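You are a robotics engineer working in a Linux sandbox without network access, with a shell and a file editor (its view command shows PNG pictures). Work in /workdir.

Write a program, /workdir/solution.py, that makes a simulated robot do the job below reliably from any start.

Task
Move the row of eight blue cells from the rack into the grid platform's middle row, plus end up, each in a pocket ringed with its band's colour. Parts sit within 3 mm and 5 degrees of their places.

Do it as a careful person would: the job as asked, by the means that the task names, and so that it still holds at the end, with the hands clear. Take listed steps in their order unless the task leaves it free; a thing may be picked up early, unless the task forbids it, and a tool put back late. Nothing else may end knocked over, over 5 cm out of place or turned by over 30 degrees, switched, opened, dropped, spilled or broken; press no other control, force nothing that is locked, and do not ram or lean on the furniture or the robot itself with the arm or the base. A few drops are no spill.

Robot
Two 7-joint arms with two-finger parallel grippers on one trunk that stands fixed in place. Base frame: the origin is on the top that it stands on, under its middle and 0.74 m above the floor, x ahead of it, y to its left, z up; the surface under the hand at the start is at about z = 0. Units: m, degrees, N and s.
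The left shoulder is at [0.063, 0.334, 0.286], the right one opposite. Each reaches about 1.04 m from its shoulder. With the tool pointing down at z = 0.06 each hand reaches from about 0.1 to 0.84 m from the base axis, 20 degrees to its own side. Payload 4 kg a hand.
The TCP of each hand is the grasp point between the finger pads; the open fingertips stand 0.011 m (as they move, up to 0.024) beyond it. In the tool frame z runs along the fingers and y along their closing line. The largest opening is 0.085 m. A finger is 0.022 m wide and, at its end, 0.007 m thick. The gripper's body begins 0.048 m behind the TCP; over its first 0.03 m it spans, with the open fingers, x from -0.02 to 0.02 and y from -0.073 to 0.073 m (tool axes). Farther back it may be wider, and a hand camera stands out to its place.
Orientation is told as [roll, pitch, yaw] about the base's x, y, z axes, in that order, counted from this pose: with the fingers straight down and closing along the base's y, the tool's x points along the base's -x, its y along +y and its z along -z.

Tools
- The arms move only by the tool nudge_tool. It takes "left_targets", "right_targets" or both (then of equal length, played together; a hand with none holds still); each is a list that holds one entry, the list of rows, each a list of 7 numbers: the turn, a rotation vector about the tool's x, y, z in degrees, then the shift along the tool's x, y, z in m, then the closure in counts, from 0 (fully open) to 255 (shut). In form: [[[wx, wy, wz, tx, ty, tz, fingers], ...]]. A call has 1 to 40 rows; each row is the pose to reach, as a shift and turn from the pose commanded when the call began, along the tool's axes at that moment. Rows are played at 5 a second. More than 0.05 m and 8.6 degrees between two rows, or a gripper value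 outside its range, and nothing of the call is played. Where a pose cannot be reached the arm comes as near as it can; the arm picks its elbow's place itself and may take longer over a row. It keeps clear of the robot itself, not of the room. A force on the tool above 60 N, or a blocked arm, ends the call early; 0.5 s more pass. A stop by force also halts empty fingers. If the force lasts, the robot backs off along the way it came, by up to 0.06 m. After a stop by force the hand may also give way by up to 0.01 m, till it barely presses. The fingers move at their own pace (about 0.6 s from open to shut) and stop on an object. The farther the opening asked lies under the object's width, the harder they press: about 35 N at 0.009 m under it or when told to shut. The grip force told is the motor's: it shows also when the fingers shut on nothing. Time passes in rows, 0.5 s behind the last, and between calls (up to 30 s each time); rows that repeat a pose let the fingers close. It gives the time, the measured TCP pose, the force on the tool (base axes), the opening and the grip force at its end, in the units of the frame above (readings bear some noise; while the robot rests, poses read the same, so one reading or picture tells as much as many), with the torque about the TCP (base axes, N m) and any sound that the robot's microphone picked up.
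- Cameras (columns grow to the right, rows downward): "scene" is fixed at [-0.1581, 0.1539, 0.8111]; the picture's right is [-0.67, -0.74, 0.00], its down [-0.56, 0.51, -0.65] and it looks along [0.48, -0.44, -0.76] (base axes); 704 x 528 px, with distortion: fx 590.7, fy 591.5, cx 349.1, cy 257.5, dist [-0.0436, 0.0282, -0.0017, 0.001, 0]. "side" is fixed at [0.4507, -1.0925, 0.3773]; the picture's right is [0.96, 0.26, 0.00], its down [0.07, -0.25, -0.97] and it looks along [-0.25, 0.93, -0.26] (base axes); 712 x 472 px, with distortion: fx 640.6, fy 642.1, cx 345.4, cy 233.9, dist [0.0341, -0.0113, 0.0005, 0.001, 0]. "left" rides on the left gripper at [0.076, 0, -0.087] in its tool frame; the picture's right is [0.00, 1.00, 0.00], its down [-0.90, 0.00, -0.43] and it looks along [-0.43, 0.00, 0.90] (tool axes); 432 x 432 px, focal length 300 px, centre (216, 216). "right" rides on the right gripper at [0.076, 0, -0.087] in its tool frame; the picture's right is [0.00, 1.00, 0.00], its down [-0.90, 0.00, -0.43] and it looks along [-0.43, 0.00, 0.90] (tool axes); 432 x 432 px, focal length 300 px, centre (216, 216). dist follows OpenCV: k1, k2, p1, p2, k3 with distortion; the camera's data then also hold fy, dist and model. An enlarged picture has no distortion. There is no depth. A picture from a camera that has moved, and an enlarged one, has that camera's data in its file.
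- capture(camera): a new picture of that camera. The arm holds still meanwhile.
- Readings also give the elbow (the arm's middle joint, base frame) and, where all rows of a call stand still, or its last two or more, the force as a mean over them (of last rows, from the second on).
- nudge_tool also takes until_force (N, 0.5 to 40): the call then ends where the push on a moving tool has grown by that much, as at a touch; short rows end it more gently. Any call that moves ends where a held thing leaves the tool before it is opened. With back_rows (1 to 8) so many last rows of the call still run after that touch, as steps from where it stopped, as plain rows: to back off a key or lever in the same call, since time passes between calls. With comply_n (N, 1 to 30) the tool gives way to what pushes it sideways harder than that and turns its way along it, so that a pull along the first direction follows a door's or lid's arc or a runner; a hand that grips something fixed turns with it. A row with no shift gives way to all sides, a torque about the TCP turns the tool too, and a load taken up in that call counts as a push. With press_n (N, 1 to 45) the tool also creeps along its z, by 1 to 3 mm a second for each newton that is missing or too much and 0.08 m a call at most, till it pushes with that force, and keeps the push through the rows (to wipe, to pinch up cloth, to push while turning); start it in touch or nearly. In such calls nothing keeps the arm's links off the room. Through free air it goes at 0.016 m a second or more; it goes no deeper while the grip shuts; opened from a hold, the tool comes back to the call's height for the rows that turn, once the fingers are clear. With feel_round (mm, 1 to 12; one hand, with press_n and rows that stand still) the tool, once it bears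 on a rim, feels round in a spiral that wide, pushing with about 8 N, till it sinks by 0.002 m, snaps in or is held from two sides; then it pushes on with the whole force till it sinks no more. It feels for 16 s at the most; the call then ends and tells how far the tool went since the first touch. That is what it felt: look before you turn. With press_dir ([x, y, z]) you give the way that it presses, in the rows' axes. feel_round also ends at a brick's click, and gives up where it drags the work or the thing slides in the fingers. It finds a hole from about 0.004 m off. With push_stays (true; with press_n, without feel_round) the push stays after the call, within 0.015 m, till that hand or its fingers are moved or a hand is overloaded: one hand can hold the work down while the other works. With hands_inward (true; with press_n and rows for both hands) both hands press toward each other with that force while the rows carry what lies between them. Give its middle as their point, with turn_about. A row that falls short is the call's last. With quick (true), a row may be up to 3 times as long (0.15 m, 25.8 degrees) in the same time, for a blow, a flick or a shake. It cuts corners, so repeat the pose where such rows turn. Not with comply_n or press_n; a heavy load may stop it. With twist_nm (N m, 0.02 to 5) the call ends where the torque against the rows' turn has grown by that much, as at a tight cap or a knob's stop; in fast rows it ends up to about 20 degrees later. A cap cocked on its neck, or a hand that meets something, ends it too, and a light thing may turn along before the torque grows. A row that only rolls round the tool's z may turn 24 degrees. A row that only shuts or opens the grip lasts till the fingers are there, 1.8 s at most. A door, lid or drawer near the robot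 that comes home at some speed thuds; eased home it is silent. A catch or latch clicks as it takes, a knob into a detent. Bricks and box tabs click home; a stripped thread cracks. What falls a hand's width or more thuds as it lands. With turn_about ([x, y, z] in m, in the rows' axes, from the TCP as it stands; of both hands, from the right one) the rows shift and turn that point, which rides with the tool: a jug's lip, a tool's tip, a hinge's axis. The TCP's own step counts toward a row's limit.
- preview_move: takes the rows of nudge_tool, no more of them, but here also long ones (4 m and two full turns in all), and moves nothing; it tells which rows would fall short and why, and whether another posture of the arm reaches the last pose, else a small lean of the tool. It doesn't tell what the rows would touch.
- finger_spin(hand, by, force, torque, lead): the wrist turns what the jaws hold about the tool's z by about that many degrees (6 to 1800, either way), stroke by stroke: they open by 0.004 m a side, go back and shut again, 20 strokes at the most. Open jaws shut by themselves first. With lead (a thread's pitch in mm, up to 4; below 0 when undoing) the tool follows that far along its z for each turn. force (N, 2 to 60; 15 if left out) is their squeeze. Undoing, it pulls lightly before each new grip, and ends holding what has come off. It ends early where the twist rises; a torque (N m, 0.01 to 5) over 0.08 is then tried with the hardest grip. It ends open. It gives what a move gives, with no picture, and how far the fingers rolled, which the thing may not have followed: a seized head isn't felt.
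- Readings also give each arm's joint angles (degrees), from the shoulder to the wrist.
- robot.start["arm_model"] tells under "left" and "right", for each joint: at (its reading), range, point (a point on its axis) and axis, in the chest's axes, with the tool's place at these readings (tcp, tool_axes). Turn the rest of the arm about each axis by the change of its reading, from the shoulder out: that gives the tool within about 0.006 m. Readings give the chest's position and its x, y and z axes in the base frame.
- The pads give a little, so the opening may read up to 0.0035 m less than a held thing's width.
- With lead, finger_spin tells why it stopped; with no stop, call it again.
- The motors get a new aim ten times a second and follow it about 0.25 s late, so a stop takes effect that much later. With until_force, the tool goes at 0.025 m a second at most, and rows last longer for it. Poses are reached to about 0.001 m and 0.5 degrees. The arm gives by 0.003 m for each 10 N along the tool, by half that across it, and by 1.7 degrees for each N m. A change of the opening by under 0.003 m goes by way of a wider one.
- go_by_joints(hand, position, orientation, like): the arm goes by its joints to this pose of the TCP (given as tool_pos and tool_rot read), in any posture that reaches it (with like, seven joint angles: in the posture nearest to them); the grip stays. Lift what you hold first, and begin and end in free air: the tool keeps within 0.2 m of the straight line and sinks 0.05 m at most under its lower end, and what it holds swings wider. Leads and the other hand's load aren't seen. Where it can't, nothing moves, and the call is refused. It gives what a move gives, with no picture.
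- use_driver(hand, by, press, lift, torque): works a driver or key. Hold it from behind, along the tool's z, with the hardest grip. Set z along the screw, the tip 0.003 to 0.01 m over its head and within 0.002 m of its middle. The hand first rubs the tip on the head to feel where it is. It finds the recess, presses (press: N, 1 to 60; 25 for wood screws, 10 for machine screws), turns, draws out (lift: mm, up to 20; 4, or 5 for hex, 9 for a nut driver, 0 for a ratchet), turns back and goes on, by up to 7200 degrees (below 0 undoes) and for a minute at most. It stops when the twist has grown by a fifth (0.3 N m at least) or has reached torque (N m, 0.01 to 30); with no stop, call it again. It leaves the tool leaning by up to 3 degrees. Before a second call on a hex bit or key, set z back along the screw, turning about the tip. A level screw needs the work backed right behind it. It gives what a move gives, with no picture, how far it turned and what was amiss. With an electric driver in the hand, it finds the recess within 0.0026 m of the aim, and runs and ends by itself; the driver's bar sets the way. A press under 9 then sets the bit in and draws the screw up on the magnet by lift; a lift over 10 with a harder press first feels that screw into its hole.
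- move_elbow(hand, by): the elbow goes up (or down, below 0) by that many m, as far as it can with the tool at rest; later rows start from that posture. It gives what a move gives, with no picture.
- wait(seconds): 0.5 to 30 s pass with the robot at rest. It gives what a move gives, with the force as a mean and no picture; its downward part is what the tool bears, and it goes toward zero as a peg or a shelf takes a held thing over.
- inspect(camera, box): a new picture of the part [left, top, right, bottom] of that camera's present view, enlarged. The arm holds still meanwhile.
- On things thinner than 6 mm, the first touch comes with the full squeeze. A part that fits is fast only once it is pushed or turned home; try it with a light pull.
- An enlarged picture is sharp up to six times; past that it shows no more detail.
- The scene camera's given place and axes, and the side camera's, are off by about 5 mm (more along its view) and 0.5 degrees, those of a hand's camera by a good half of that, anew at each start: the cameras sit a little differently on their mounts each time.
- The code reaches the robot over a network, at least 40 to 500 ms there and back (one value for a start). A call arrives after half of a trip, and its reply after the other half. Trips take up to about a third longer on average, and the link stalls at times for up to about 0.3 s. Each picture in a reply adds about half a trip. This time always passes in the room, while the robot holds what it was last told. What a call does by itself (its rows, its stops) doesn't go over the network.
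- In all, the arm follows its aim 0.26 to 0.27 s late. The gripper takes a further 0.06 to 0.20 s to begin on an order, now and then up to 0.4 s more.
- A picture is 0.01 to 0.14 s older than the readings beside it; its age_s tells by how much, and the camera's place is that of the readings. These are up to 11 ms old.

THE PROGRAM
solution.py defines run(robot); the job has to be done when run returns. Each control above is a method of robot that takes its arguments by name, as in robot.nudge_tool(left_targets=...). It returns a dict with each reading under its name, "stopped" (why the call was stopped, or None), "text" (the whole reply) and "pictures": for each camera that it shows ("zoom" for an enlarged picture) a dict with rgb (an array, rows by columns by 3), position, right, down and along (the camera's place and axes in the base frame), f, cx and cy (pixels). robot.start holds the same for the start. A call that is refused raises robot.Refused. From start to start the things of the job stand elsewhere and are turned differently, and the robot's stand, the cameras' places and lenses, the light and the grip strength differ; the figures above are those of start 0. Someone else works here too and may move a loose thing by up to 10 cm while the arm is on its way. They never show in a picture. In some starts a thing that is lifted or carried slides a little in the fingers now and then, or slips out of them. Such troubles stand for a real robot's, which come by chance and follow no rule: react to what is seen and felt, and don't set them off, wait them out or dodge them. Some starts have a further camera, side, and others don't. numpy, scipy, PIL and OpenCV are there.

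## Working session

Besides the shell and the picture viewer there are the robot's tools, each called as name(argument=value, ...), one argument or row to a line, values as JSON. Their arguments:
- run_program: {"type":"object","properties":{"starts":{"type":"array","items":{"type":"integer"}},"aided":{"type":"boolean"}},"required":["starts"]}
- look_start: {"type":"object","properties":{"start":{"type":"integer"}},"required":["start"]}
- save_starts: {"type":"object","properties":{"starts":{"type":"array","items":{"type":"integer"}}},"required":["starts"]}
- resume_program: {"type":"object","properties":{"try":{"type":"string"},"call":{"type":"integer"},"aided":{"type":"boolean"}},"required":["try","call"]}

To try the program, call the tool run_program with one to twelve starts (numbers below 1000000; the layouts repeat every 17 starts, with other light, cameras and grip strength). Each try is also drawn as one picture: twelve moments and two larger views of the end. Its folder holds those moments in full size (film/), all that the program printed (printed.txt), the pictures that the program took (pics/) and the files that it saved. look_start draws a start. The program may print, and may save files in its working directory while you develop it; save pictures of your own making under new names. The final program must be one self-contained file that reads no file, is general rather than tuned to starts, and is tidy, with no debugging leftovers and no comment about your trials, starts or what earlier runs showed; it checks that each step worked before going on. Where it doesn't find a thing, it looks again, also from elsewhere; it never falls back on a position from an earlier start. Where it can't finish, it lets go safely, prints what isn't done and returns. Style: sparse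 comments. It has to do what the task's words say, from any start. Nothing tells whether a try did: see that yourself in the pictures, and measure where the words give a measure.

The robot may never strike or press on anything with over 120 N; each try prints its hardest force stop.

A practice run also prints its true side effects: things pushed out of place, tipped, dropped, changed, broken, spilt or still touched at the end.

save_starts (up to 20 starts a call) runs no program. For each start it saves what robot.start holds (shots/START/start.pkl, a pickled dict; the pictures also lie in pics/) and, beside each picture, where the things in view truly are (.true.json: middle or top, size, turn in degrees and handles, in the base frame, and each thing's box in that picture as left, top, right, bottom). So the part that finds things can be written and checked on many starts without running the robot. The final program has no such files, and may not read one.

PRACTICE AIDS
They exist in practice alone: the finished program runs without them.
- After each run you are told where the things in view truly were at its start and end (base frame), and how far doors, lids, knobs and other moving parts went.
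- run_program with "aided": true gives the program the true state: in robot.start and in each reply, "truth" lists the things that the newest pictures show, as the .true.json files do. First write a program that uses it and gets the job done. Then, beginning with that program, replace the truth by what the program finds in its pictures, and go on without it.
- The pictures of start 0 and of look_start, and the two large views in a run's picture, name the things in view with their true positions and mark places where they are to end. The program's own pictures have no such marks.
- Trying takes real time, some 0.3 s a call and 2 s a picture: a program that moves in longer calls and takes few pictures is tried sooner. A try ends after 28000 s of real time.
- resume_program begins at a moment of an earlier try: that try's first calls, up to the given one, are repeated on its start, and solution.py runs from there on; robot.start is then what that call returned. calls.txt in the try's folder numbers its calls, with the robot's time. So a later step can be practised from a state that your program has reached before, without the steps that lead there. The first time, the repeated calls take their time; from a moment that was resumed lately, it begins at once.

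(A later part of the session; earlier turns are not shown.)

```bash
cd /workdir && cat src/c_view.py src/d_cells.py
```

```text
# ---------------------------------------------------------------- pictures

def balanced(rgb):
    """The picture without its colour cast, taking the near-grey pixels as grey."""
    pixels = rgb[::3, ::3].reshape(-1, 3) + 1
    tint = pixels / pixels.mean(1, keepdims=True)
    grey = (np.ptp(tint, axis=1) < 0.3) & (pixels.mean(1) > 50) & (pixels.max(1) < 250)
    return rgb / np.median(tint[grey], axis=0) if grey.sum() > 500 else rgb


class View:
    """A picture with its camera. mount is that camera's correction (shift and turn), shared by its pictures."""

    def __init__(self, picture, mount, arm=None):
        self.rgb, self.mount = balanced(np.asarray(picture["rgb"], np.float32)), mount
        axes = np.array([picture["right"], picture["down"], picture["along"]], float).T
        self.given = Pose(np.array(picture["position"], float), turn(turn_of(axes)))
        self.mounted = lru_cache(1)(lambda *by: Pose(self.given.to_base(np.array(by[:3])), self.given.R @ turn(by[3:])))
        self.focal = np.array([picture["f"], picture.get("fy", picture["f"])])
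        self.centre = np.array([picture["cx"], picture["cy"]]) - 0.5
        self.dist = np.array(picture.get("dist", np.zeros(5)), float)
        self.free = np.ones(self.rgb.shape[:2], np.float32)
        self.tool = arm.pose if arm else None
        if arm:
            for box in finger_boxes(arm.width) + [((-0.02, -0.073, -0.07), (0.02, 0.073, -0.055))]:
                hull = cv2.convexHull(np.int32(np.round(self.project(self.tool.to_base(corners(box))))))
                cv2.fillConvexPoly(self.free, hull, 0.0)

    @property
    def pose(self):
        return self.mounted(*self.mount)

    @cached_property
    def tints(self):
        """How much each pixel looks like each of COLOURS, like a cell's blue, and like a white face in full light."""
        r, g, b = np.moveaxis(self.rgb, 2, 0)
        total = r + g + b
        chroma = (r - (g + b) / 2 + 0.866j * (g - b)) / (total + 40)
        strong = ramp(np.abs(chroma), 0.05, 0.11)
        red, yellow, green, blue = (strong * ramp(-np.abs(np.angle(chroma * np.exp(-1j * hue))), -0.52, -0.3)
                                    for hue in np.radians([-5, 45, 137, 225]))
        light = total / np.percentile(total, 65)
        white, bright = (1 - strong) * ramp(light, 0.3, 0.55), (1 - strong) * ramp(light, 0.8, 1.25)
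        return np.float32(np.stack([red, yellow, green, white, blue, bright], -1))

    @cached_property
    def head_and_body(self):
        r, g, b = np.moveaxis(self.rgb, 2, 0)
        return r + g - b, b - (r + g) / 2

    def project(self, points):
        local = self.pose.to_local(points)
        xy = local[..., :2] / np.maximum(local[..., 2:], 1e-3)
        if self.dist.any():
            k1, k2, p1, p2, k3 = self.dist
            xy = np.clip(xy, -1.5, 1.5)
            x, y, r = xy[..., 0], xy[..., 1], (xy ** 2).sum(-1)
            gain = 1 + r * (k1 + r * (k2 + r * k3))
            xy = np.stack([x * gain + 2 * p1 * x * y + p2 * (r + 2 * x * x),
                           y * gain + p1 * (r + 2 * y * y) + 2 * p2 * x * y], -1)
        return np.clip(xy * self.focal + self.centre, -5000, 5000)

    def at_height(self, pixels, z):
        pose, xy = self.pose, (pixels - self.centre) / self.focal
        rays = np.concatenate([xy, np.ones_like(xy[..., :1])], -1) @ pose.R.T
        return pose.p + rays * ((z - pose.p[2]) / np.minimum(rays[..., 2], -1e-3))[..., None]

    def pixels_per_metre(self, point):
        return self.focal[0] / np.maximum(self.pose.to_local(point)[..., 2], 0.02)


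def sample(image, pixels):
    """The image at a two-dimensional array of pixel places; zero outside it."""
    return cv2.remap(image, np.asarray(pixels, np.float32), None, cv2.INTER_LINEAR)


def ramp(value, low, high):
    return np.clip((value - low) / (high - low), 0, 1)


def find_edges(view, image, points, beyond, reach, least):
    """Looks from each model point towards the one beyond it for where the image falls most steeply.

    Returns which were found, their pixels, and the directions searched.
    """
    pixels = view.project(points)
    normals = unit(view.project(beyond) - pixels)
    steps = np.arange(-reach - 1, reach + 1.01, 0.5)
    line = pixels[:, None] + steps[None, :, None] * normals[:, None]
    fall = -gaussian_filter1d(sample(image, line), 1.5, axis=1, order=1, mode="nearest") * 2
    best = (fall * (1 - 0.5 * (steps / (reach + 1)) ** 2))[:, 1:-1].argmax(1) + 1
    before, peak, after = (fall[np.arange(len(best)), best + k] for k in (-1, 0, 1))
    offset = steps[best] + np.clip(0.25 * (before - after) / np.minimum(before - 2 * peak + after, -1e-6), -0.5, 0.5)
    found = (peak > least) & (np.abs(offset) < reach) & (sample(view.free, line).min(1) > 0.5)
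    return found, (pixels + offset[:, None] * normals)[found], normals[found]


# ---------------------------------------------------------------- the platform and the rack

MAP_STEP = 0.002


def plan_view(view, z, middle, half):
    """The picture as seen from straight above, true to scale at height z, and where it is valid."""
    offsets = np.arange(-half, half + 1e-9, MAP_STEP)
    x, y = np.meshgrid(middle[0] + offsets, middle[1] + offsets)
    pixels = view.project(np.stack([x, y, np.full_like(x, z)], -1))
    return sample(view.rgb, pixels), sample(view.free, pixels) > 0.99


def circle_mean(image, inner, outer):
    size = int(outer / MAP_STEP) + 1
    radius = np.hypot(*np.mgrid[-size:size + 1, -size:size + 1]) * MAP_STEP
    kernel = ramp(radius, inner - 0.001, inner + 0.001) * ramp(-radius, -outer - 0.001, -outer + 0.001)
    return cv2.filter2D(image, -1, np.float32(kernel / kernel.sum()))


def ring_marks(rgb):
    """High where a thin bright ring lies on a dark ground."""
    value = np.log(rgb.max(2) + 15)
    line = np.minimum(value - cv2.morphologyEx(value, cv2.MORPH_OPEN, np.ones((5, 5))), 0.6)
    return circle_mean(line, 0.0185, 0.021) - circle_mean(line, 0.025, 0.032)


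def hole_marks(rgb):
    """High where a round hole lies in a pale ground."""
    value = rgb.min(2)
    pale = value / (cv2.dilate(value, np.ones((25, 25))) + 10)
    rim, hole = circle_mean(pale, 0.0195, 0.022), circle_mean(pale, -1, 0.015)
    return 0.35 * np.tanh((rim - hole) / 0.35) * ramp(rim, 0.55, 0.8)


def find_row(views, marks, z, middle, half, penalty=None):
    """The level pose of the best row of eight marks, and their mean strength."""
    total = seen = 0
    for view in views:
        rgb, valid = plan_view(view, z, middle, half)
        valid = circle_mean(np.float32(valid), -1, 0.03) > 0.98
        total, seen = total + marks(rgb) * valid, seen + valid
    strength = np.float32(total / np.maximum(seen, 1))
    size, best = strength.shape[0], (-np.inf, None)
    padded = np.pad(strength, 80)
    offsets = np.arange(size) * MAP_STEP - half
    places = np.stack([*np.meshgrid(middle[0] + offsets, middle[1] + offsets), np.zeros((size, size))], -1)
    barred = np.float32(penalty(places)) if penalty else 0
    for yaw in np.radians(np.arange(0, 180, 1.0)):
        shifts = np.int32(np.round(row_places(0)[:, :1] * heading(yaw)[:2] / MAP_STEP)) + 80
        score = sum(padded[j:j + size, i:i + size] for i, j in shifts) / 8 - barred
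        j, i = np.unravel_index(score.argmax(), score.shape)
        if score[j, i] > best[0]:
            best = score[j, i], level_pose(middle[0] + offsets[i], middle[1] + offsets[j], yaw)
    return best[1], best[0]


def fit_platform(views, grid, calibrate=False, reaches=(0.006, 0.004, 0.0025, 0.0015)):
    """Fits the platform, and if asked the camera's mount, to the rings' outer edges.

    Returns its pose and the number of edge points that agree with it.
    """
    around = heading(np.radians([a for a in range(0, 360, 10) if 20 < a % 180 < 160]))
    rims, beyond = ((row_places(GRID_Z)[:, None] + r * around).reshape(-1, 3) for r in (RING_R, RING_R + 0.001))
    mount, first = views[0].mount, grid
    x = np.r_[np.zeros(3), mount] if calibrate else np.zeros(3)

    def apply(x):
        if calibrate:
            mount[:] = x[3:]
        return Pose(first.p + [x[0], x[1], 0], first.R @ turn(UP * x[2]))

    def misses(x, edges):
        pose = apply(x)
        rows = [((view.project(pose.to_base(rims[found])) - pixels) * normals).sum(1)
                for view, (found, pixels, normals) in zip(views, edges)]
        return np.concatenate(rows + [x / [0.01, 0.01, 0.02, 0.003, 0.003, 0.003, 0.006, 0.006, 0.006][:len(x)]])

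    for reach in reaches:
        edges = [find_edges(view, np.log(view.rgb.max(2) + 20), grid.to_base(rims), grid.to_base(beyond),
                            max(1.5, reach * view.pixels_per_metre(grid.p)), 0.1) for view in views]
        fit = least_squares(misses, x, args=(edges,), loss="cauchy", f_scale=400 * reach, x_scale=1e-3)
        x, grid = fit.x, apply(fit.x)
    return grid, int((np.abs(fit.fun[:-len(x)]) < 1).sum())


def ring_colours(views, grid):
    """The colour of each ring, as a share of votes for each of COLOURS."""
    rings = row_places(GRID_Z)[:, None] + (RING_R - 0.0016) * heading(np.radians(np.arange(0, 360, 10)))
    votes = np.zeros((8, 4))
    for view in views:
        pixels = view.project(grid.to_base(rings))
        votes += (sample(view.tints[..., :4].copy(), pixels) * sample(view.free, pixels)[..., None]).sum(1)
    votes[:, 3] /= 2
    return votes / (votes.sum(1, keepdims=True) + 5)


# ---------------------------------------------------------------- finding cells

def facing(view, centres, axes):
    """Cosine and sine between the axes and the way to the camera, and the directions to the near side and flank."""
    to = unit(view.pose.p - centres)
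    cosine = (to * axes).sum(-1, keepdims=True)
    near = unit(to - cosine * axes + 1e-6)
    return cosine, np.sqrt(np.maximum(1 - cosine ** 2, 0)), near, np.cross(axes, near)


def on_cylinder(stations, radius, angles):
    return np.array([[s, radius * np.cos(a), radius * np.sin(a)] for s in stations for a in np.radians(angles)])


BODY_PROBES = on_cylinder((-0.028, -0.016, -0.005, 0.005, 0.0283), CELL_R, (-40, 0, 40))
BAND_PROBES = on_cylinder((0.014, 0.0215), CELL_R, (-45, 0, 45))
DISC_PROBES = on_cylinder((DISC,), 0.0105, range(0, 360, 60))
FLANK_PROBES = on_cylinder((-0.018, 0.003, 0.025), CELL_R + 0.005, (-90, 90))


def cover(view, slabs=(), cells=()):
    """For each pixel, the height under which a point would be hidden by the fingers, the slabs or the cells."""
    heights = np.full(view.free.shape, -1, np.float32)

    def paint(points, height):
        if view.pose.to_local(points)[:, 2].max() > 0.05:
            cv2.fillConvexPoly(heights, cv2.convexHull(np.int32(np.round(view.project(points)))), height)

    for top in slabs:
        paint(top, top[0, 2])
    rims = on_cylinder((-CELL_L / 2 - 0.002, CELL_L / 2), CELL_R + 0.002, range(0, 360, 20))
    for cell in cells:
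        paint(cell.centre + rims @ np.array([cell.axis, *square_to(cell.axis)]), 9)
    return np.where(view.free > 0.5, heights, 9)


def look_up(view, heights, points):
    """The points' pixel indices, and whether the camera sees them."""
    pixels = np.int32(view.project(points) + 0.5)
    inside = np.clip(pixels, 0, np.array(heights.shape[::-1]) - 1)
    index = inside[..., 1], inside[..., 0]
    return index, (points[..., 2] > heights[index]) & (pixels == inside).all(-1)


def cell_scores(views, covers, centres, axes):
    """How well a cell at each pose explains the pictures, for each of COLOURS; about 0.8 for a true one."""
    probes = np.vstack([BODY_PROBES, BAND_PROBES, DISC_PROBES, FLANK_PROBES])
    cuts = np.cumsum([len(BODY_PROBES), len(BAND_PROBES), len(DISC_PROBES)])
    sums, weights = np.zeros((3, len(centres), 5)), np.zeros((3, len(centres), 1))
    for view, heights in zip(views, covers):
        cosine, sine, near, flank = facing(view, centres, axes)
        end = axes * (CELL_L / 2 + 0.005 * sine) - near * (CELL_R + 0.005) * cosine
        offsets = np.concatenate([probes @ np.stack([axes, near, flank], 1), end[:, None], -end[:, None]], 1)
        index, seen = look_up(view, heights, centres[:, None] + offsets)
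        body, band, disc, outside = np.split(view.tints[index] * seen[..., None], cuts, 1)
        disc[..., WHITE] = disc[..., BRIGHT]
        for part, weight, tints, count in zip((0, 1, 1, 2), (sine ** 2, sine, np.maximum(cosine, 0), 1),
                                              (body, band, disc, outside), np.split(seen, cuts, 1)):
            sums[part] += weight * tints.sum(1)[:, :5]
            weights[part] += weight * count.sum(1, keepdims=True)
    body, head, outside = sums / (weights + [[[0.6]], [[1.5]], [[2.0]]])
    return np.sqrt(body[:, [BLUE]] * head[:, :4]) - 0.6 * (outside[:, [BLUE]] + outside[:, :4] * [1, 1, 1, 0])


def likely_poses(views, covers, places):
    """Standing, leaning and lying poses whose body would be where the pictures show blue."""
    def leaning(tilt, count):
        return UP * np.cos(np.radians(tilt)) + heading(np.arange(count) * 2 * np.pi / count) * np.sin(np.radians(tilt))

    centres, axes = [], []
    for z, directions in ((0.016, leaning(90, 16)), (0.035, np.vstack([UP, -UP, leaning(58, 8)])),
                          (0.047, np.vstack([UP, -UP, leaning(28, 8), leaning(90, 12)])), (0.067, UP[None])):
        level = places + UP * z
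        for axis in directions:
            blue = count = 0
            for view, heights in zip(views, covers):
                near = facing(view, level, axis)[2]
                index, seen = look_up(view, heights, level - 0.006 * axis + CELL_R * near)
                blue, count = blue + seen * view.tints[(*index, BLUE)], count + seen
            centres.append(level[blue > 0.35 * count + 0.1])
            axes.append(np.tile(axis, (len(centres[-1]), 1)))
    return np.concatenate(centres), np.concatenate(axes)


def polish(views, covers, centres, axes, colours):
    """Improves each pose by a random search. Returns the cells and their scores, the best first."""
    rng = np.random.default_rng(0)
    for spread in (1, 1, 0.7, 0.5, 0.3):
        noise = spread * rng.normal(size=(2, 30, 1, 3)) * (np.arange(30) > 0)[:, None, None]
        centres, axes = centres + 0.0025 * noise[0], unit(axes + 0.07 * noise[1])
        scores = cell_scores(views, covers, centres.reshape(-1, 3), axes.reshape(-1, 3))[:, colours]
        scores = scores.reshape(30, -1, len(colours))
        best = scores.max(2).argmax(0), np.arange(scores.shape[1])
        centres, axes, scores = centres[best], axes[best], scores[best]
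    return [(Cell(centres[k], axes[k], COLOURS[colours[scores[k].argmax()]]), scores[k].max())
            for k in np.argsort(-scores.max(1))]


def find_cells(views, slabs, places, known=()):
    """The cells over these places, other than the known ones. White comes last, as much else is white too."""
    found = []
    covers = [cover(view, slabs, known) for view in views]
    centres, axes = likely_poses(views, covers, places)
    scores = np.concatenate([cell_scores(views, covers, centres[i:i + 4000], axes[i:i + 4000])
                             for i in range(0, len(centres) + 1, 4000)])
    for colours in ([0, 1, 2], [WHITE]):
        pool = np.flatnonzero(scores[:, colours].max(1) > 0.25)
        for _ in range(16):
            score = cell_scores(views, covers, centres[pool], axes[pool])[:, colours].max(1)
            pool = pool[np.argsort(-score)[:(score > 0.3).sum()]]
            if not len(pool):
                break
            near = pool[np.linalg.norm(centres[pool] - centres[pool[0]], axis=1) < 0.025]
            rivals = near[np.sort(np.unique(axes[near], axis=0, return_index=True)[1])[:8]]
            fits = [(*fit_cell(views, covers, cell, (0.004, 0.003, 0.002)), score)
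                    for cell, score in polish(views, covers, centres[rivals], axes[rivals], colours)[:3]]
            cell, agreement, score = max(fits, key=lambda fit: fit[1] + fit[2])
            if score > 0.5 and agreement > 0.5 and cell.centre[2] > cell.half_height - 0.008:
                found.append(cell)
                cell.note = score, agreement
                covers = [cover(view, slabs, [*known, *found]) for view in views]
            pool = pool[np.linalg.norm(centres[pool] - centres[pool[0]], axis=1) > 0.012]
    return found


def cell_outline(view, cell):
    """Points on the edges that face the camera, and points just beyond them, along (axis, near side, flank).

    The first pair bounds the coloured parts, the second pair the blue body.
    """
    cosine, sine = (float(v[0]) for v in facing(view, cell.centre, cell.axis)[:2])
    edge = np.degrees(np.arccos(min(CELL_R / (np.linalg.norm(view.pose.p - cell.centre) * max(sine, 1e-3)), 1)))
    step, head, body = 0.0005, [], []
    if cosine > 0.25:
        head.append([on_cylinder([DISC], r, range(0, 360, 15)) for r in (DISC_R, DISC_R + step)])
    if sine > 0.3:
        arc = np.linspace(-0.7 * edge, 0.7 * edge, 9)
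        head += [[on_cylinder([s], CELL_R, arc) for s in pair]
                 for pair in ((BAND[0], BAND[0] - step), (BAND[1], BAND[1] + step))]
        body.append([on_cylinder(np.linspace(-0.03, 0.006, 6), r, (-edge, edge)) for r in (CELL_R, CELL_R + step)])
        foot = arc if (view.pose.p - cell.foot) @ cell.axis > 0 else arc + 180
        body.append([on_cylinder([s], CELL_R - step, foot) for s in (-CELL_L / 2, -CELL_L / 2 - step)])
    return [np.concatenate(part, 1) if part else np.zeros((2, 0, 3)) for part in (head, body)]


def fit_cell(views, covers, cell, reaches, leeway=(0.01, 0.01, 0.01, 0.3, 0.3)):
    """Fits the cell to its edges. Returns it and the share of the edge points in view that agree."""
    first, x = cell, np.zeros(5)
    shifts, swings = np.diag(leeway[:3]), np.array(square_to(cell.axis)) * np.array(leeway[3:])[:, None]
    for reach in reaches:
        slopes, misses, visible = [np.zeros((0, 5))], [np.zeros(0)], 0
        for view, heights in zip(views, covers):
            scale = view.pixels_per_metre(cell.centre)
            frame = np.array([cell.axis, *facing(view, cell.centre, cell.axis)[2:]])
            for image, least, spread, pair in zip(view.head_and_body, (5, 2.5), (1, 2), cell_outline(view, cell)):
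                pair = cell.centre + pair @ frame
                points, beyond = pair[:, look_up(view, heights, pair[0])[1]]
                if not len(points):
                    continue
                visible += len(points)
                found, pixels, normals = find_edges(view, image, points, beyond, max(1.5, reach * scale), least)
                points, normals = points[found], normals / (spread * (0.6 + 1e-4 * scale))
                moves = [*shifts, *(np.cross(np.cross(cell.axis, swing), points - cell.centre) for swing in swings)]
                miss = ((view.project(points) - pixels) * normals).sum(1)
                slopes.append(np.stack([(((view.project(points + 1e-3 * move) - pixels) * normals).sum(1) - miss) * 1e3
                                        for move in moves], 1))
                misses.append(miss - slopes[-1] @ x)
        slopes, misses = np.concatenate(slopes), np.concatenate(misses)
        for tolerance in np.geomspace(max(1, reach / 0.0007), 1, 6):
            weighted = slopes.T / (1 + ((slopes @ x + misses) / tolerance) ** 2)
            x = -np.linalg.solve(weighted @ slopes + np.eye(5), weighted @ misses)
        cell = Cell(first.centre + x[:3] @ shifts, unit(first.axis + x[3:] @ swings), first.colour)
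    return cell, (np.abs(slopes @ x + misses) < 1.2).sum() / (visible + 5)
```

```bash
cd /workdir && cat src/e_plan.py dev/t_plan.py dev/hook.py dev/survey_only.py dev/build.py dev/data.py
```

```text
# ---------------------------------------------------------------- planning

SAFE_Z = 0.102  # over any standing cell
RELEASE = 0.044
BEST_TIPS = (-13, 52)  # degrees of a cell in the fingers at which the hand's camera measures it well


def outside(gaps):
    return np.linalg.norm(np.maximum(gaps, 0), axis=-1) + np.minimum(gaps.max(-1), 0)


def box_distance(points, low, high):
    return outside(np.maximum(low - points, points - high))


def rod_distance(points, start, axis, length, radius):
    offset = points - start
    along = offset @ axis
    across = np.sqrt(np.maximum((offset ** 2).sum(-1) - along ** 2, 0))
    return outside(np.stack([across - radius, np.abs(along - length / 2) - length / 2], -1))


def shell(box, step):
    lines = [np.linspace(lo, hi, int(np.ceil((hi - lo) / step)) + 1) for lo, hi in zip(*box)]
    points = np.stack(np.meshgrid(*lines), -1).reshape(-1, 3)
    return points[(np.isclose(points, box[0]) | np.isclose(points, box[1])).any(1)]


@lru_cache(None)
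def hand_points(opening, coarse=1):
    """Points on the hand and wrist, in the tool frame."""
    wrist = on_cylinder(np.arange(-WRIST - 0.05, -0.14, 0.03), 0.048, range(0, 360, 30))[:, ::-1]
    return np.vstack([*(shell(box, 0.0075 * coarse) for box in finger_boxes(opening)), shell(PALM, 0.013 * coarse),
                      *(shell(box, 0.02 * coarse) for box in HAND_BOXES), wrist])


def cell_points(cell):
    rims = on_cylinder(np.linspace(-CELL_L / 2, CELL_L / 2, 5), CELL_R, range(0, 360, 30))
    return cell.centre + rims @ np.array([cell.axis, *square_to(cell.axis)])


def tightness(clearance):
    return np.where(clearance < 0.0025, np.inf, 3 * ramp(-clearance, -0.012, 0) ** 2)


def strain(slack):
    return np.where(slack < 4, np.inf, 2 * ramp(-slack, -22, 0) ** 2)


def turned_by(a, b):
    return np.degrees(np.linalg.norm(turn_of(a.R @ b.R.T)))


@dataclass(eq=False)
class Grasp:
    pose: Pose
    hover: Pose
    opening: float
    width: float
    direct: bool


class Room:
    """What stands on the table. The platform's y axis points away from the rack, towards the leaflet."""

    def __init__(self, grid, rack, arms):
        self.grid, self.rack, self.cells, self.rings = grid, rack, [], []
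        self.columns = [arm.shoulder * [1, 1, 0] for arm in arms]

    @property
    def slabs(self):
        return slab_top(self.grid, BLOCK_HALF, GRID_Z), slab_top(self.rack, RACK_HALF, RACK_Z)

    def seat(self, pocket, grid=None):
        return Cell((grid or self.grid).to_base(row_places(FLOOR_Z + CELL_L / 2)[pocket]), UP, self.rings[pocket])

    def pocket_of(self, cell):
        """The pocket in which the cell rightly stands, or None."""
        for pocket, colour in enumerate(self.rings):
            if (colour == cell.colour and np.linalg.norm(self.seat(pocket).centre - cell.centre) < 0.007
                    and angle(cell.axis, UP) < 9):
                return pocket
        return None

    def others(self, cell):
        return [other for other in self.cells if other is not cell]

    def free_pockets(self, cell):
        return [pocket for pocket, colour in enumerate(self.rings) if colour == cell.colour and
                self.cell_distance(cell_points(self.seat(pocket)), self.others(cell)).min() > 0.003]

    @staticmethod
    def cell_distance(points, cells):
        nearest, flat = np.ones(points.shape[:-1]), points.reshape(-1, 3)
        for cell in cells:
            if len(flat) and box_distance(cell.centre, flat.min(0), flat.max(0)) < 0.08:
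                nearest = np.minimum(nearest, rod_distance(points, cell.foot, cell.axis, CELL_L, CELL_R))
        return nearest

    def robot_distance(self, points):
        post = [rod_distance(points, np.zeros(3), UP, 0.04, 0.05), rod_distance(points, np.zeros(3), UP, 0.083, 0.046),
                box_distance(points, (-0.095, -0.028, 0.083), (0.07, 0.028, 0.103)),
                rod_distance(points, 0.1 * UP, unit(np.array([-0.28, 0, 0.96])), 0.8, 0.018)]
        return np.min(post + [rod_distance(points, foot, UP, 0.33, 0.047) for foot in self.columns], axis=0)

    def clearance(self, points, cells):
        """Each point's distance from everything, up to 0.03. Heights are well known, so the table's counts double."""
        local = self.grid.to_local(points)
        x, y, z = np.moveaxis(local, -1, 0)
        leaflet = np.max([0.82 * (0.08 + 0.7 * z - y), z - 0.27, np.minimum(np.abs(x) - 0.37, 0.18 - y)], axis=0)
        nearest = np.min([leaflet, self.robot_distance(points) - 0.003, 2 * z, np.full_like(z, 0.03)], axis=0)
        low = z < SAFE_Z + 0.02
        nearest[low] = np.min([nearest[low], self.cell_distance(points[low], cells),
                               box_distance(local[low], (-0.192, -0.096, -1), (0.192, 0.082, FLOOR_Z)),
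                               box_distance(local[low], (*-BLOCK_HALF, -1), (*BLOCK_HALF, GRID_Z)),
                               box_distance(self.rack.to_local(points[low]), (*-RACK_HALF, -1), (*RACK_HALF, RACK_Z))],
                              axis=0)
        return nearest

    def swept(self, points, start, goal, cells):
        """The least clearance of the tool's points on a straight way without turning."""
        way = np.linspace(0, 1, int(np.linalg.norm(goal.p - start.p) / 0.012) + 2)[:, None, None] ** 1.5
        return self.clearance(start.to_base(points) + way * (goal.p - start.p), cells).min()


def above(pose, points, way=UP):
    """The pose moved along the way until all the tool's points are over the standing cells."""
    return pose.shifted(way * max(SAFE_Z - pose.to_base(points)[:, 2].min(), 0) / way[2])


def hold_of(tip, depth, crossing, colour):
    """A cell in the tool frame, tipped about the closing line; its axis crosses the tool's at that depth."""
    axis = -np.array([np.sin(np.radians(tip)), 0, np.cos(np.radians(tip))])
    return Cell(crossing * UP - axis * (DISC - depth), axis, colour)


def contact_length(held):
    line = held.centre + np.arange(-CELL_L / 2, DISC, 0.001)[:, None] * held.axis
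    return 0.001 * ((np.abs(line[:, 0]) < 0.011) & (np.abs(line[:, 2] - 0.005) < 0.0186)).sum()


def poses_round(held, axis, centre, about, step=10):
    """The tool's poses, turned about a direction, that put the held cell at this centre with this axis."""
    R = turn(about * np.radians(np.arange(0, 360, step))[:, None]) @ turn(turn_between(held.axis, axis))
    return centre - R @ held.centre, R


def set_downs(room, arm, held, centre, cells, level=None):
    """The costs and poses, the best first, that put the held cell here: upright, or tilted as the tool is at level."""
    if level is None:
        p, R = poses_round(held, UP, centre, UP)
    else:
        R = turn(UP * np.radians(np.arange(0, 360, 10))[:, None]) @ level.R
        p = centre - R @ held.centre
    cost = strain(np.minimum(arm.slack(p, R), arm.slack(p + 0.09 * UP, R)))
    usable = np.flatnonzero(np.isfinite(cost))
    opening = FULL_OPEN if abs(held.axis[1]) > 0.9 else RELEASE
    if len(usable):
        points = p[usable, None] + hand_points(opening) @ R[usable].transpose(0, 2, 1)
        cost[usable] += tightness(np.minimum(room.clearance(points, cells), room.clearance(points + 0.03 * UP, cells)).min(1))
    return [(cost[k], Pose(p[k], R[k])) for k in np.argsort(cost) if np.isfinite(cost[k])]


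def spare_spots(room, arm, cells):
    """Free places on the table within easy reach, the nearest to the platform first."""
    x, y = np.meshgrid(np.arange(-0.4, 0.41, 0.02), np.arange(-0.32, -0.03, 0.02))
    spots = room.grid.to_base(np.stack([x.ravel(), y.ravel(), 0 * x.ravel()], -1))
    low = spots + 0.02 * UP
    free = np.min([np.min([np.linalg.norm(low - cell.centre, axis=1) - 0.035 for cell in cells] + [1 + 0 * x.ravel()], 0),
                   room.robot_distance(low) - 0.06, box_distance(room.grid.to_local(low), (-0.2, -0.1, -1), (0.2, 0.1, 1)),
                   box_distance(room.rack.to_local(low), (*-RACK_HALF, -1), (*RACK_HALF, 1))], axis=0)
    radius = np.linalg.norm((spots - arm.shoulder)[:, :2], axis=1)
    cost = 20 * np.maximum(0.07 - free, 0) + 5 * np.maximum(np.abs(radius - 0.43) - 0.06, 0) + np.hypot(x, y).ravel()
    chosen = []
    for k in np.argsort(cost):
        if free[k] > 0.04 and len(chosen) < 4 and all(np.linalg.norm(spots[k] - spot) > 0.09 for spot in chosen):
            chosen.append(spots[k])
    return chosen


def set_asides(room, arm, held, tool, cells):
    """Where to put the held cell for a better grasp: upright if that can be done, else lying handily."""
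    spots = spare_spots(room, arm, cells)
    for spot in spots:
        if ways := set_downs(room, arm, held, spot + CELL_L / 2 * UP, cells):
            return ways
    axis = tool.R @ held.axis
    level = Pose(tool.p, turn(turn_between(axis, unit(axis * [1, 1, 0] + [1e-4, 0, 0]))) @ tool.R)
    ways, next_hold = [], hold_of(45, 0.018, 0.017, held.colour)
    for spot in spots[:2]:
        for cost, pose in set_downs(room, arm, held, spot + CELL_R * UP, cells, level):
            lying = held.to_base(pose)
            R = turn(turn_between(-UP, unit(-UP - lying.axis))) @ downward(np.arctan2(-lying.axis[1], -lying.axis[0]))
            again = Pose(lying.centre - R @ next_hold.centre, R)
            cost += strain(arm.slack(again.p, R)) + tightness(room.clearance(again.to_base(hand_points(RELEASE)), cells).min())
            ways.append((cost + 3, pose))
    return sorted((way for way in ways if np.isfinite(way[0])), key=lambda way: way[0])


def holds(cell):
    """Ways to have the cell in the fingers, each with its width and cost."""
    for tip in (0, 10, 20, 30, 37, 45, 52, 60, 70, 80, 90, 120, 135, -12, -30, -45, -60, -75, -90, -120, -135):
        for depth, crossing in ((0.017, 0.005), (0.010, 0.009), (0.018, 0.013), (0.018, 0.017), (0.032, 0.012)):
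            held = hold_of(tip, depth, crossing, cell.colour)
            if contact_length(held) > 0.017:
                yield held, 2 * CELL_R, abs(tip) / 70 + 60 * max(0.036 - contact_length(held), 0)
    if abs(cell.axis[2]) < 0.3:
        for sign in (-1, 1):
            yield Cell(np.array([0, 0, 0.003]), np.array([0.0, sign, 0]), cell.colour), CELL_L, 3


def grasps(room, arm, cell, pockets):
    """Yields the grasps for the cell, the best first. Those that aren't direct need it set aside and taken anew."""
    others, queue = room.others(cell), []
    for held, width, cost in holds(cell):
        p, R = poses_round(held, cell.axis, cell.centre, cell.axis, 7.5)
        lean = angle(R[..., 2], -UP)
        costs = cost + lean / 150 + strain(np.minimum(arm.slack(p, R), arm.slack(p + 0.07 * UP, R)))
        tip = np.degrees(np.arctan2(-held.axis[0], -held.axis[2]))
        direct = bool(pockets) and width < CELL_L and BEST_TIPS[0] < tip < BEST_TIPS[1]
        queue += [(costs[k] + 4 * (not direct), len(queue) + k / 100, 0, Grasp(Pose(p[k], R[k]), None, 0, width, direct), held)
                  for k in np.flatnonzero(np.isfinite(costs) & (lean < 66))]

    @lru_cache(None)
    def placing(held):
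        return [way for pocket in pockets for way in set_downs(room, arm, held, room.seat(pocket).centre, others)]

    heapq.heapify(queue)
    while queue:
        cost, order, stage, grasp, held = heapq.heappop(queue)
        pose, shut = grasp.pose, hand_points(grasp.width, 2)
        if stage == 0:
            cost += 0.3 * tightness(room.clearance(pose.to_base(shut), others).min())
        elif stage == 1 and grasp.direct:
            spin = arm.polar(pose)[5]
            ways = [price + abs(arm.polar(place)[5] - spin) / 6 for price, place in placing(held)[:24]]
            grasp.direct, cost = bool(ways), cost + min(ways + [4])
        elif stage == 2:
            trials = []
            for opening in (FULL_OPEN,) if grasp.width == CELL_L else (0.056, 0.047, 0.041):
                for extra, way in ((0, UP), (0.1, -pose.R[:, 2])):
                    hover = above(pose, hand_points(opening), way)
                    price = tightness(room.swept(hand_points(opening), pose, hover, room.cells))
                    trials.append((price + extra + strain(arm.slack(hover.p, hover.R)) / 2, opening, hover))
                if min(trial[0] for trial in trials) < 0.3:
                    break
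            price, grasp.opening, grasp.hover = min(trials, key=lambda trial: trial[0])
            cost += price + tightness(room.swept(shut, pose, above(pose, cell_points(held)), others)) / 2
        elif stage == 3 and not grasp.direct:
            cost += min([price for price, _ in set_asides(room, arm, held, pose, others)[:1]] + [np.inf])
        elif stage == 4:
            grasp.cost = cost
            yield grasp
            continue
        if np.isfinite(cost):
            heapq.heappush(queue, (cost, order, stage + 1, grasp, held))


def routes(room, arm, goal, points, cells):
    """Yields ways for the tool to the goal that keep its points over what is low and clear of what is tall."""
    start, middle = above(arm.pose, points), room.grid.to_base(np.array([0, -0.08, 0]))

    def eased(pose):
        return pose.shifted(0.09 * unit((middle - pose.p) * [1, 1, 0]) + 0.02 * UP)

    reach = middle - arm.shoulder
    neutral = arm.from_polar([np.arctan2(reach[1], reach[0]), 0.42, 0.24, 0, 0, (arm.polar(start)[5] + arm.polar(goal)[5]) / 2])
    ends = min(room.clearance(pose.to_base(points), cells).min() for pose in (start, goal))
    for stops in ([], [eased(goal)], [eased(start)], [eased(start), eased(goal)], [neutral],
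                  [eased(start), neutral, eased(goal)]):
        poses, last_joint = [start], arm.joints[6]
        for stop in stops + [goal]:
            poses += [above(pose, points) for pose in arm.swing(poses[-1], stop, last_joint)]
            last_joint = np.degrees(arm.polar(stop)[5]) * arm.spin_sign
        p, R = np.array([pose.p for pose in poses]), np.array([pose.R for pose in poses])
        if (room.clearance(p[:, None] + points @ R.transpose(0, 2, 1), cells).min() > min(0.01, ends - 0.001)
                and arm.slack(p, R).min() > min(2, arm.slack(start.p, start.R) - 2)):
            yield poses
from t_cells import *
from m5 import load as ld
LY={0:{},15:{}}
def world(s):
    d=ld(s); o,u,v=frame(s); rb=types.SimpleNamespace(start=d)
    arms=sorted([S.Arm(rb,k) for k in('left','right')],key=lambda a:(a.shoulder-o)@v)
    g=S.level_pose(*o[:2],np.arctan2(u[1],u[0])); room=S.Room(g,g.shifted(-.155*v),arms); room.rings=[S.COLOURS[i//2] for i in range(8)]
    seen={}
    for ss in range(s,120,17):
        for t in truth(ss):
            if t['name'].endswith('banded cell'): seen[tuple(np.round(t['centre'],2))]=t
    for t in seen.values():
        c=np.array(t['centre']); a=np.radians(t['tilt'])
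        if any(np.linalg.norm(c-k.centre)<.01 for k in room.cells): continue
        ax=S.UP*np.cos(a)-v*np.sin(a)
        if t['tilt']>80: ax=min(LYING,key=lambda k:np.linalg.norm(k.centre-c)).axis; ax=S.unit(ax*[1,1,0])
        room.cells.append(S.Cell(c,ax,t['name'].split('-')[0]))
    return room,arms[0]
if not os.path.exists('/tmp/lying.pkl'):
    L=[]
    for r in runs()[:2]:
        d=calibrated(r); L+=[(c.centre,c.axis) for c in S.find_cells(d.V,slabs(d),places(d.grid)) if c.axis[2]<.3]
    pickle.dump(L,open('/tmp/lying.pkl','wb'))
LYING=[S.Cell(c,a,'') for c,a in pickle.load(open('/tmp/lying.pkl','rb'))]
def show(room,arm,cell,g):
    h=cell.to_local(g.pose); pol=arm.polar(g.pose)
    return '%s%s c%.1f tip%.0f lean%.0f spin%.0f o%.0f cl%.0f sl%.0f'%(cell.colour[0],'' if g.direct else '*',g.cost,np.degrees(np.arctan2(-h.axis[0],-h.axis[2])) if g.width<.05 else 999,S.angle(g.pose.R[:,2],-S.UP),np.degrees(pol[5]),g.opening*1e3,1e3*room.swept(S.hand_points(g.opening),g.pose,g.hover,room.cells),arm.slack(g.pose.p,g.pose.R))
if __name__=='__main__':
  print([(np.round(c.centre*1e3),np.round(c.axis*100)) for c in LYING])
  for s in [int(a) for a in sys.argv[1:]] or range(17):
    room,arm=world(s); out=[]; t=time.time()
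    for col in S.COLOURS:
        for cell in [c for c in room.cells if c.colour==col]:
            pk=room.free_pockets(cell)[:1]; t1=time.time()
            g=next(S.grasps(room,arm,cell,pk),None)
            out.append((show(room,arm,cell,g) if g else col+' NONE')+(' %.0fs'%(time.time()-t1) if time.time()-t1>3 else ''))
            room.cells=room.others(cell)+[room.seat(pk[0])]
    print(s,'%.0fs'%(time.time()-t),' | '.join(out),flush=True)
_lines, _print = [], print


def _trace(*a):
    _lines.append(' '.join(map(str, a)))


def print(*a):
    _trace(*a); _print(*a)


class _Logger:
    def __init__(s, robot):
        s._r, s.start, s.Refused, s.log = robot, robot.start, robot.Refused, []
    def __getattr__(s, name):
        import time
        def call(**k):
            t = time.time()
            try:
                r = getattr(s._r, name)(**k)
            except s.Refused as e:
                _trace('   #REFUSED', name, e); s.log.append((name, k, None)); raise
            s.log.append((name, k, r))
            extra = {a: b for a, b in r.items() if not a.startswith(('left_', 'right_', 'chest')) and 'joints allow' not in a and a not in ('text', 'pictures', 'truth', 'time', 'taken') and b is not None}
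            h = k.get('hand') or ('left' if 'left_targets' in k else 'right')
            n = len(k[h + '_targets'][0]) if h + '_targets' in k else ''
            o = {a: b for a, b in k.items() if 'targets' not in a and a not in ('position', 'orientation', 'like', 'box', 'hand')}
            if 'left_tool_pos' in r:
                _trace('   #%d' % len(s.log), name[:5], h[0], n, o or '', 't', r['time'], *[r[h + '_' + a] for a in ('tool_pos', 'joint angles', 'gripper_width', 'ft_force')], extra or '')
            else:
                _trace('   #%d' % len(s.log), name, o or '', extra or '')
            return r
        return call


_run = run


def run(robot):
    import pickle, time, traceback
    lg = _Logger(robot); t = time.time(); c = time.process_time()
    try:
        _run(lg)
    except Exception:
        print(traceback.format_exc())
    finally:
        print('real %.0f cpu %.0f' % (time.time() - t, time.process_time() - c))
        pickle.dump((robot.start, lg.log), open('log.pkl', 'wb'))
        open('trace.txt', 'w').write('\n'.join(_lines) + '\n')
def run(robot):
    mounts = {name: np.zeros(6) for name in ("scene", "side", "left", "right")}
    scene = [View(robot.start["pictures"]["scene"], mounts["scene"])]
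    grid, score = find_row(scene, ring_marks, GRID_Z, (0.4, 0), 0.5)
    rack, rscore = find_row(scene, hole_marks, RACK_Z, grid.p, 0.4, lambda p: np.abs(grid.to_local(p)[..., 1]) > 0.09)
    if grid.to_local(rack.p)[1] > 0:
        grid = Pose(grid.p, grid.R @ turn(UP * np.pi))
    _trace(score, rscore, grid.p)
    arm, spare = sorted((Arm(robot, side) for side in ("left", "right")), key=lambda a: grid.to_local(a.shoulder)[1])
    here = spare.pose
    pol = spare.polar(here)
    up = Pose(np.r_[here.p[:2], max(here.p[2], .33)], here.R)
    b = pol[0] + np.radians(np.arange(-120, 121, 2))
    b = b[np.argmin(np.abs(b - pol[0]) + 10 * (grid.to_local(spare.shoulder + .4 * heading(b))[:, 1] < .26))]
    mid, goal = spare.from_polar([pol[0], .4, .42, 0, 0, pol[5]]), spare.from_polar([b, .4, .42, 0, 0, pol[5]])
    spare.play(straight(here, up) + spare.swing(up, mid, spare.joints[6]) + spare.swing(mid, goal, spare.joints[6]))
    arm.reading = spare.reading
    side = np.sign(grid.to_local(arm.shoulder)[0])
    yaw0 = np.arctan2(grid.R[1, 0], grid.R[0, 0])
    stops = [((-0.13 * side, -0.13), 90), ((-0.13 * side, -0.13), 90 + 80 * side), ((0.14 * side, -0.16), 90 + 70 * side), ((0.13 * side, -0.13), 90 - 30 * side)]
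    for (u, v), wish in stops:
        target = grid.to_base(np.array([u, v, 0]))
        yaws = yaw0 + np.radians(wish + np.arange(-180, 180, 10))
        R = np.array([downward(y) for y in yaws])
        p = target + 0.06 * heading(yaws) + UP * 0.3
        ok = arm.slack(p, R) > 12
        k = np.argmin(np.abs(np.arange(-180, 180, 10)) + 1000 * ~ok)
        goal = Pose(p[k], R[k])
        _trace('stop', k * 10 - 180, ok[k], 'swivel', arm.elbow_swivel())
        if arm.elbow_swivel() > 20:
            arm.go_elbow_up(goal)
        else:
            arm.play(arm.swing(arm.pose, goal, arm.joints[6]) + [goal])
        robot.capture(camera=arm.side)
    robot.capture(camera="scene")
    # close looks above two cells
    seen = {}
    for _, _, r in robot.log:
        for t in r.get("truth", []):
            if t["name"].endswith("banded cell"):
                seen[tuple(t["centre"])] = t
    for t in sorted(seen.values(), key=lambda t: -t["tilt"] - 100 * t["centre"][2])[:3]:
        c = np.array(t["centre"])
        out = c - arm.shoulder
        b = np.arctan2(out[1], out[0])
        p = arm.shoulder + heading(b) * max(np.hypot(*out[:2]), 0.27)
        goal = Pose(np.r_[p[:2], 0.15], downward(b + 0.5))
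        arm.play(arm.swing(arm.pose, goal, arm.joints[6]) + [goal])
        robot.capture(camera=arm.side)
import glob,sys
def core(): return ''.join(open(f).read() for f in sorted(glob.glob('/workdir/src/*.py')))
def load():
    import types
    m=types.ModuleType('sol'); sys.modules['sol']=m; src=core(); open('/workdir/dev/_core.py','w').write(src)
    exec(compile(src,'/workdir/dev/_core.py','exec'),m.__dict__); return m
if __name__=='__main__':
    open('/workdir/solution.py','w').write(core()+''.join('\n\n'+open(f).read() for f in sys.argv[1:]))
import build,time,sys,os,types,glob,pickle,numpy as np,cv2
S=build.load()
from mont import mont
from m5 import frame,truth
def runs(): return sorted(glob.glob('/workdir/runs/00[678]_*'))
def load(run):
    start,log=pickle.load(open(run+'/log.pkl','rb')); s=int(run.split('start')[-1])
    rb=types.SimpleNamespace(start=start); arms={k:S.Arm(rb,k) for k in('left','right')}
    mounts={k:np.zeros(6) for k in('scene','side','left','right')}; V=[]; other=[]; cells={}
    for n,k,r in log:
        if r is None: continue
        if 'left_tool_pos' in r:
            for a in arms.values(): a.reading=r
        if r.get('pictures'):
            c=k['camera']; p=list(r['pictures'].values())[0]
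            if c in arms: V.append(S.View(p,mounts[c],arms[c])); side=c
            else: other.append(S.View(p,mounts[c]))
        for t in r.get('truth',[]):
            if t['name'].endswith('banded cell'): cells[tuple(np.round(t['centre'],2))]=t
    return types.SimpleNamespace(s=s,start=start,log=log,V=V,other=other,cells=list(cells.values()),arm=arms[side],mount=mounts[side],frame=frame(s),mounts=mounts)
def calibrated(run):
    d=load(run); o,u,v=d.frame
    g=S.level_pose(*o[:2],np.arctan2(u[1],u[0])); d.grid,d.n=S.fit_platform(d.V[:4],g,True); return d
```

View /workdir/start0/pics/000_scene.png

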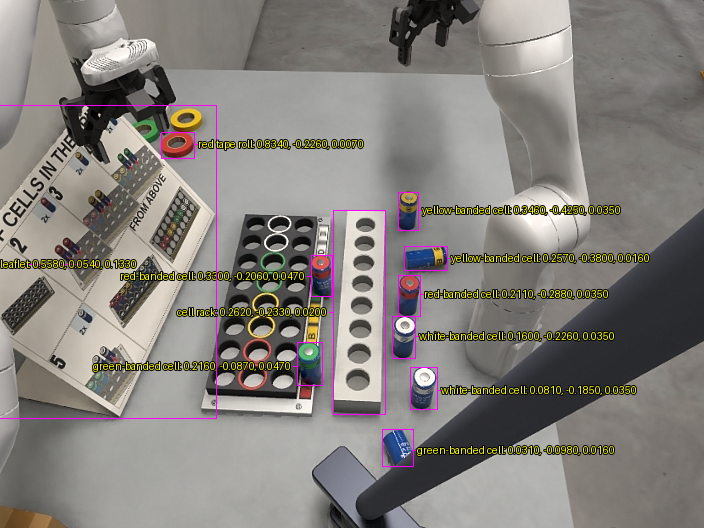

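```bash
cd /workdir && ls runs runs/006*start0 runs/006*start0/pics shots/15 shots/15/pics 2>/dev/null | head -80; cat dev/t_cells.py dev/m5.py dev/mont.py
```

```text
runs:
002_start2
003_start2
004_start2
006_start0
006_start15
006_start7
007_start18
007_start19
007_start20
007_start21
007_start22
007_start23
007_start25
008_start17
008_start26
008_start30
008_start31

runs/006_start0:
calls.txt
film
film.png
log.pkl
pics
printed.txt
solution.py

runs/006_start0/pics:
000_left.json
000_left.png
000_right.json
000_right.png
000_scene.json
000_scene.png
000_side.json
000_side.png
005_right.json
005_right.png
008_right.json
008_right.png
010_right.json
010_right.png
013_right.json
013_right.png
014_scene.json
014_scene.png
016_right.json
016_right.png
019_right.json
019_right.png
021_right.json
021_right.png

shots/15:
pics
start.pkl

shots/15/pics:
000_left.json
000_left.png
000_left.true.json
000_right.json
000_right.png
000_right.true.json
000_scene.json
000_scene.png
000_scene.true.json
000_side.json
000_side.png
000_side.true.json
from data import *
np.set_printoptions(precision=1,suppress=True,linewidth=190)
def draw(V,cells,k=1):
    im=cv2.resize(np.uint8(np.clip(V.rgb[...,::-1],0,255)),None,fx=k,fy=k,interpolation=cv2.INTER_CUBIC)
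    for c in cells:
        fr=np.array([c.axis,*S.facing(V,c.centre,c.axis)[2:]])
        for part in S.cell_outline(V,c):
            for p in V.project(c.centre+part[0]@fr): cv2.circle(im,tuple(int(x) for x in (p+.5)*k),1,(255,0,255),-1)
    return im
def slabs(d): return [S.slab_top(d.grid,S.BLOCK_HALF,S.GRID_Z),S.slab_top(d.grid.shifted(-.155*d.grid.R[:,1]),S.RACK_HALF,S.RACK_Z)]
def places(grid):
    u,v=np.meshgrid(np.arange(-.42,.42,.005),np.arange(-.44,.09,.005)); return grid.to_base(np.stack([u,v,0*u],-1))
if __name__=='__main__':
  sel=[int(a) for a in sys.argv[1:]]
  for run in runs():
    if sel and int(run.split('start')[-1]) not in sel: continue
    d=calibrated(run); o,u,v=d.frame; t=time.time(); off=d.grid.p-o
    F=[(c,*c.note) for c in S.find_cells(d.V[:4],slabs(d),places(d.grid))]; t=time.time()-t; out=[]
    for c,sc,ag in F:
        tr=min(d.cells,key=lambda t:np.linalg.norm(t['centre']-c.centre)); e=(c.centre-off-tr['centre'])*1e3
        out.append('%s%s %.2f %.2f e%.0f z%.0f t%.0f/%d'%(c.colour[0],'' if tr['name'][0]==c.colour[0] else '!!',sc,ag,np.hypot(*e[:2]),e[2],S.angle(c.axis,S.UP),tr['tilt']))
    print(d.s,len(F),'%.1fs'%t,' | '.join(out), ''.join('RYGW'[k] for k in S.ring_colours(d.V[:4],d.grid).argmax(1)),'%.2f'%S.ring_colours(d.V[:4],d.grid).max(1).min())
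    if sel: mont([draw(V,[c for c,_,_ in F],1.4) for V in d.V[:6]],'/workdir/view/a.png',3)
from m3 import *
import glob
def truth(s):
    seen={}
    for f in glob.glob(f'/workdir/shots/{s}/pics/*.true.json'):
        for t in json.load(open(f))['things']: seen[(t['name'],tuple(t['centre']))]=t
    return list(seen.values())
def frame(s):
    r=[t for t in truth(s%17) if t['name']=='cell rack'][0]; a=np.radians(r['yaw']); u=np.array([np.cos(a),np.sin(a),0]); v=np.array([-u[1],u[0],0])
    return np.r_[r['centre'][:2],0]+0.155*v,u,v
if __name__=='__main__':
    ims=[]
    for s,cam in[(2,'scene'),(6,'scene'),(12,'scene'),(14,'scene'),(0,'scene'),(4,'scene')]:
        c=Cam(load(s)['pictures'][cam]); o,u,v=frame(s); res=.003
        U,V=np.meshgrid(np.arange(-.9,.9,res),np.arange(.7,-.7,-res))
        Pw=o+U[...,None]*u+V[...,None]*v
        uv=c.proj(Pw).astype(np.float32); uv[((Pw-c.p)@c.R[2]<.1)|(np.abs(((Pw-c.p)@c.R[0])/((Pw-c.p)@c.R[2]))>.7)]=-9
        im=cv2.remap(c.rgb,uv[...,0],uv[...,1],cv2.INTER_LINEAR)
        for k in np.arange(-.8,.9,.1):
            for j in np.arange(-.6,.7,.1): cv2.circle(im,(int((k+.9)/res),int((.7-j)/res)),2 if abs(k)>.01 and abs(j)>.01 else 3,(255,0,0),-1)
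        ims.append(im[...,::-1].copy())
    mont(ims,'/workdir/view/a.png',3)
    for s in range(17):
        o,u,v=frame(s); d=load(s)
        lf=[t for t in truth(s) if t['name']=='leaflet'][0]
        f=lambda p:np.round([(np.array(p)-o)@u,(np.array(p)-o)@v],3)
        print(s,'post',f([0,0,0]),'L',f([.06,.33,0]),'R',f([.06,-.33,0]),'leaf',f(lf['centre']),'handL',f(d['left_tool_pos']),'handR',f(d['right_tool_pos']),d['left_joint angles'],d['right_joint angles'])
import sys,cv2,numpy as np
def mont(files,out,cols=3,size=None,label=True):
    ims=[cv2.imread(f) if isinstance(f,str) else f for f in files]
    if size: ims=[cv2.resize(i,(size,int(i.shape[0]*size/i.shape[1])),interpolation=cv2.INTER_AREA if i.shape[1]>size else cv2.INTER_CUBIC) for i in ims]
    H=max(i.shape[0] for i in ims);W=max(i.shape[1] for i in ims)
    rows=(len(ims)+cols-1)//cols
    m=np.zeros((rows*H,cols*W,3),np.uint8)
    for k,i in enumerate(ims):
        i=i.copy()
        if label and isinstance(files[k],str): cv2.putText(i,files[k].split('/')[-1][:-4],(4,14),0,.45,(255,0,255),1)
        m[k//cols*H:k//cols*H+i.shape[0],k%cols*W:k%cols*W+i.shape[1]]=i
    cv2.imwrite(out,m)
if __name__=='__main__':
    mont(sys.argv[4:],sys.argv[1],int(sys.argv[2]),int(sys.argv[3]) or None)
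```

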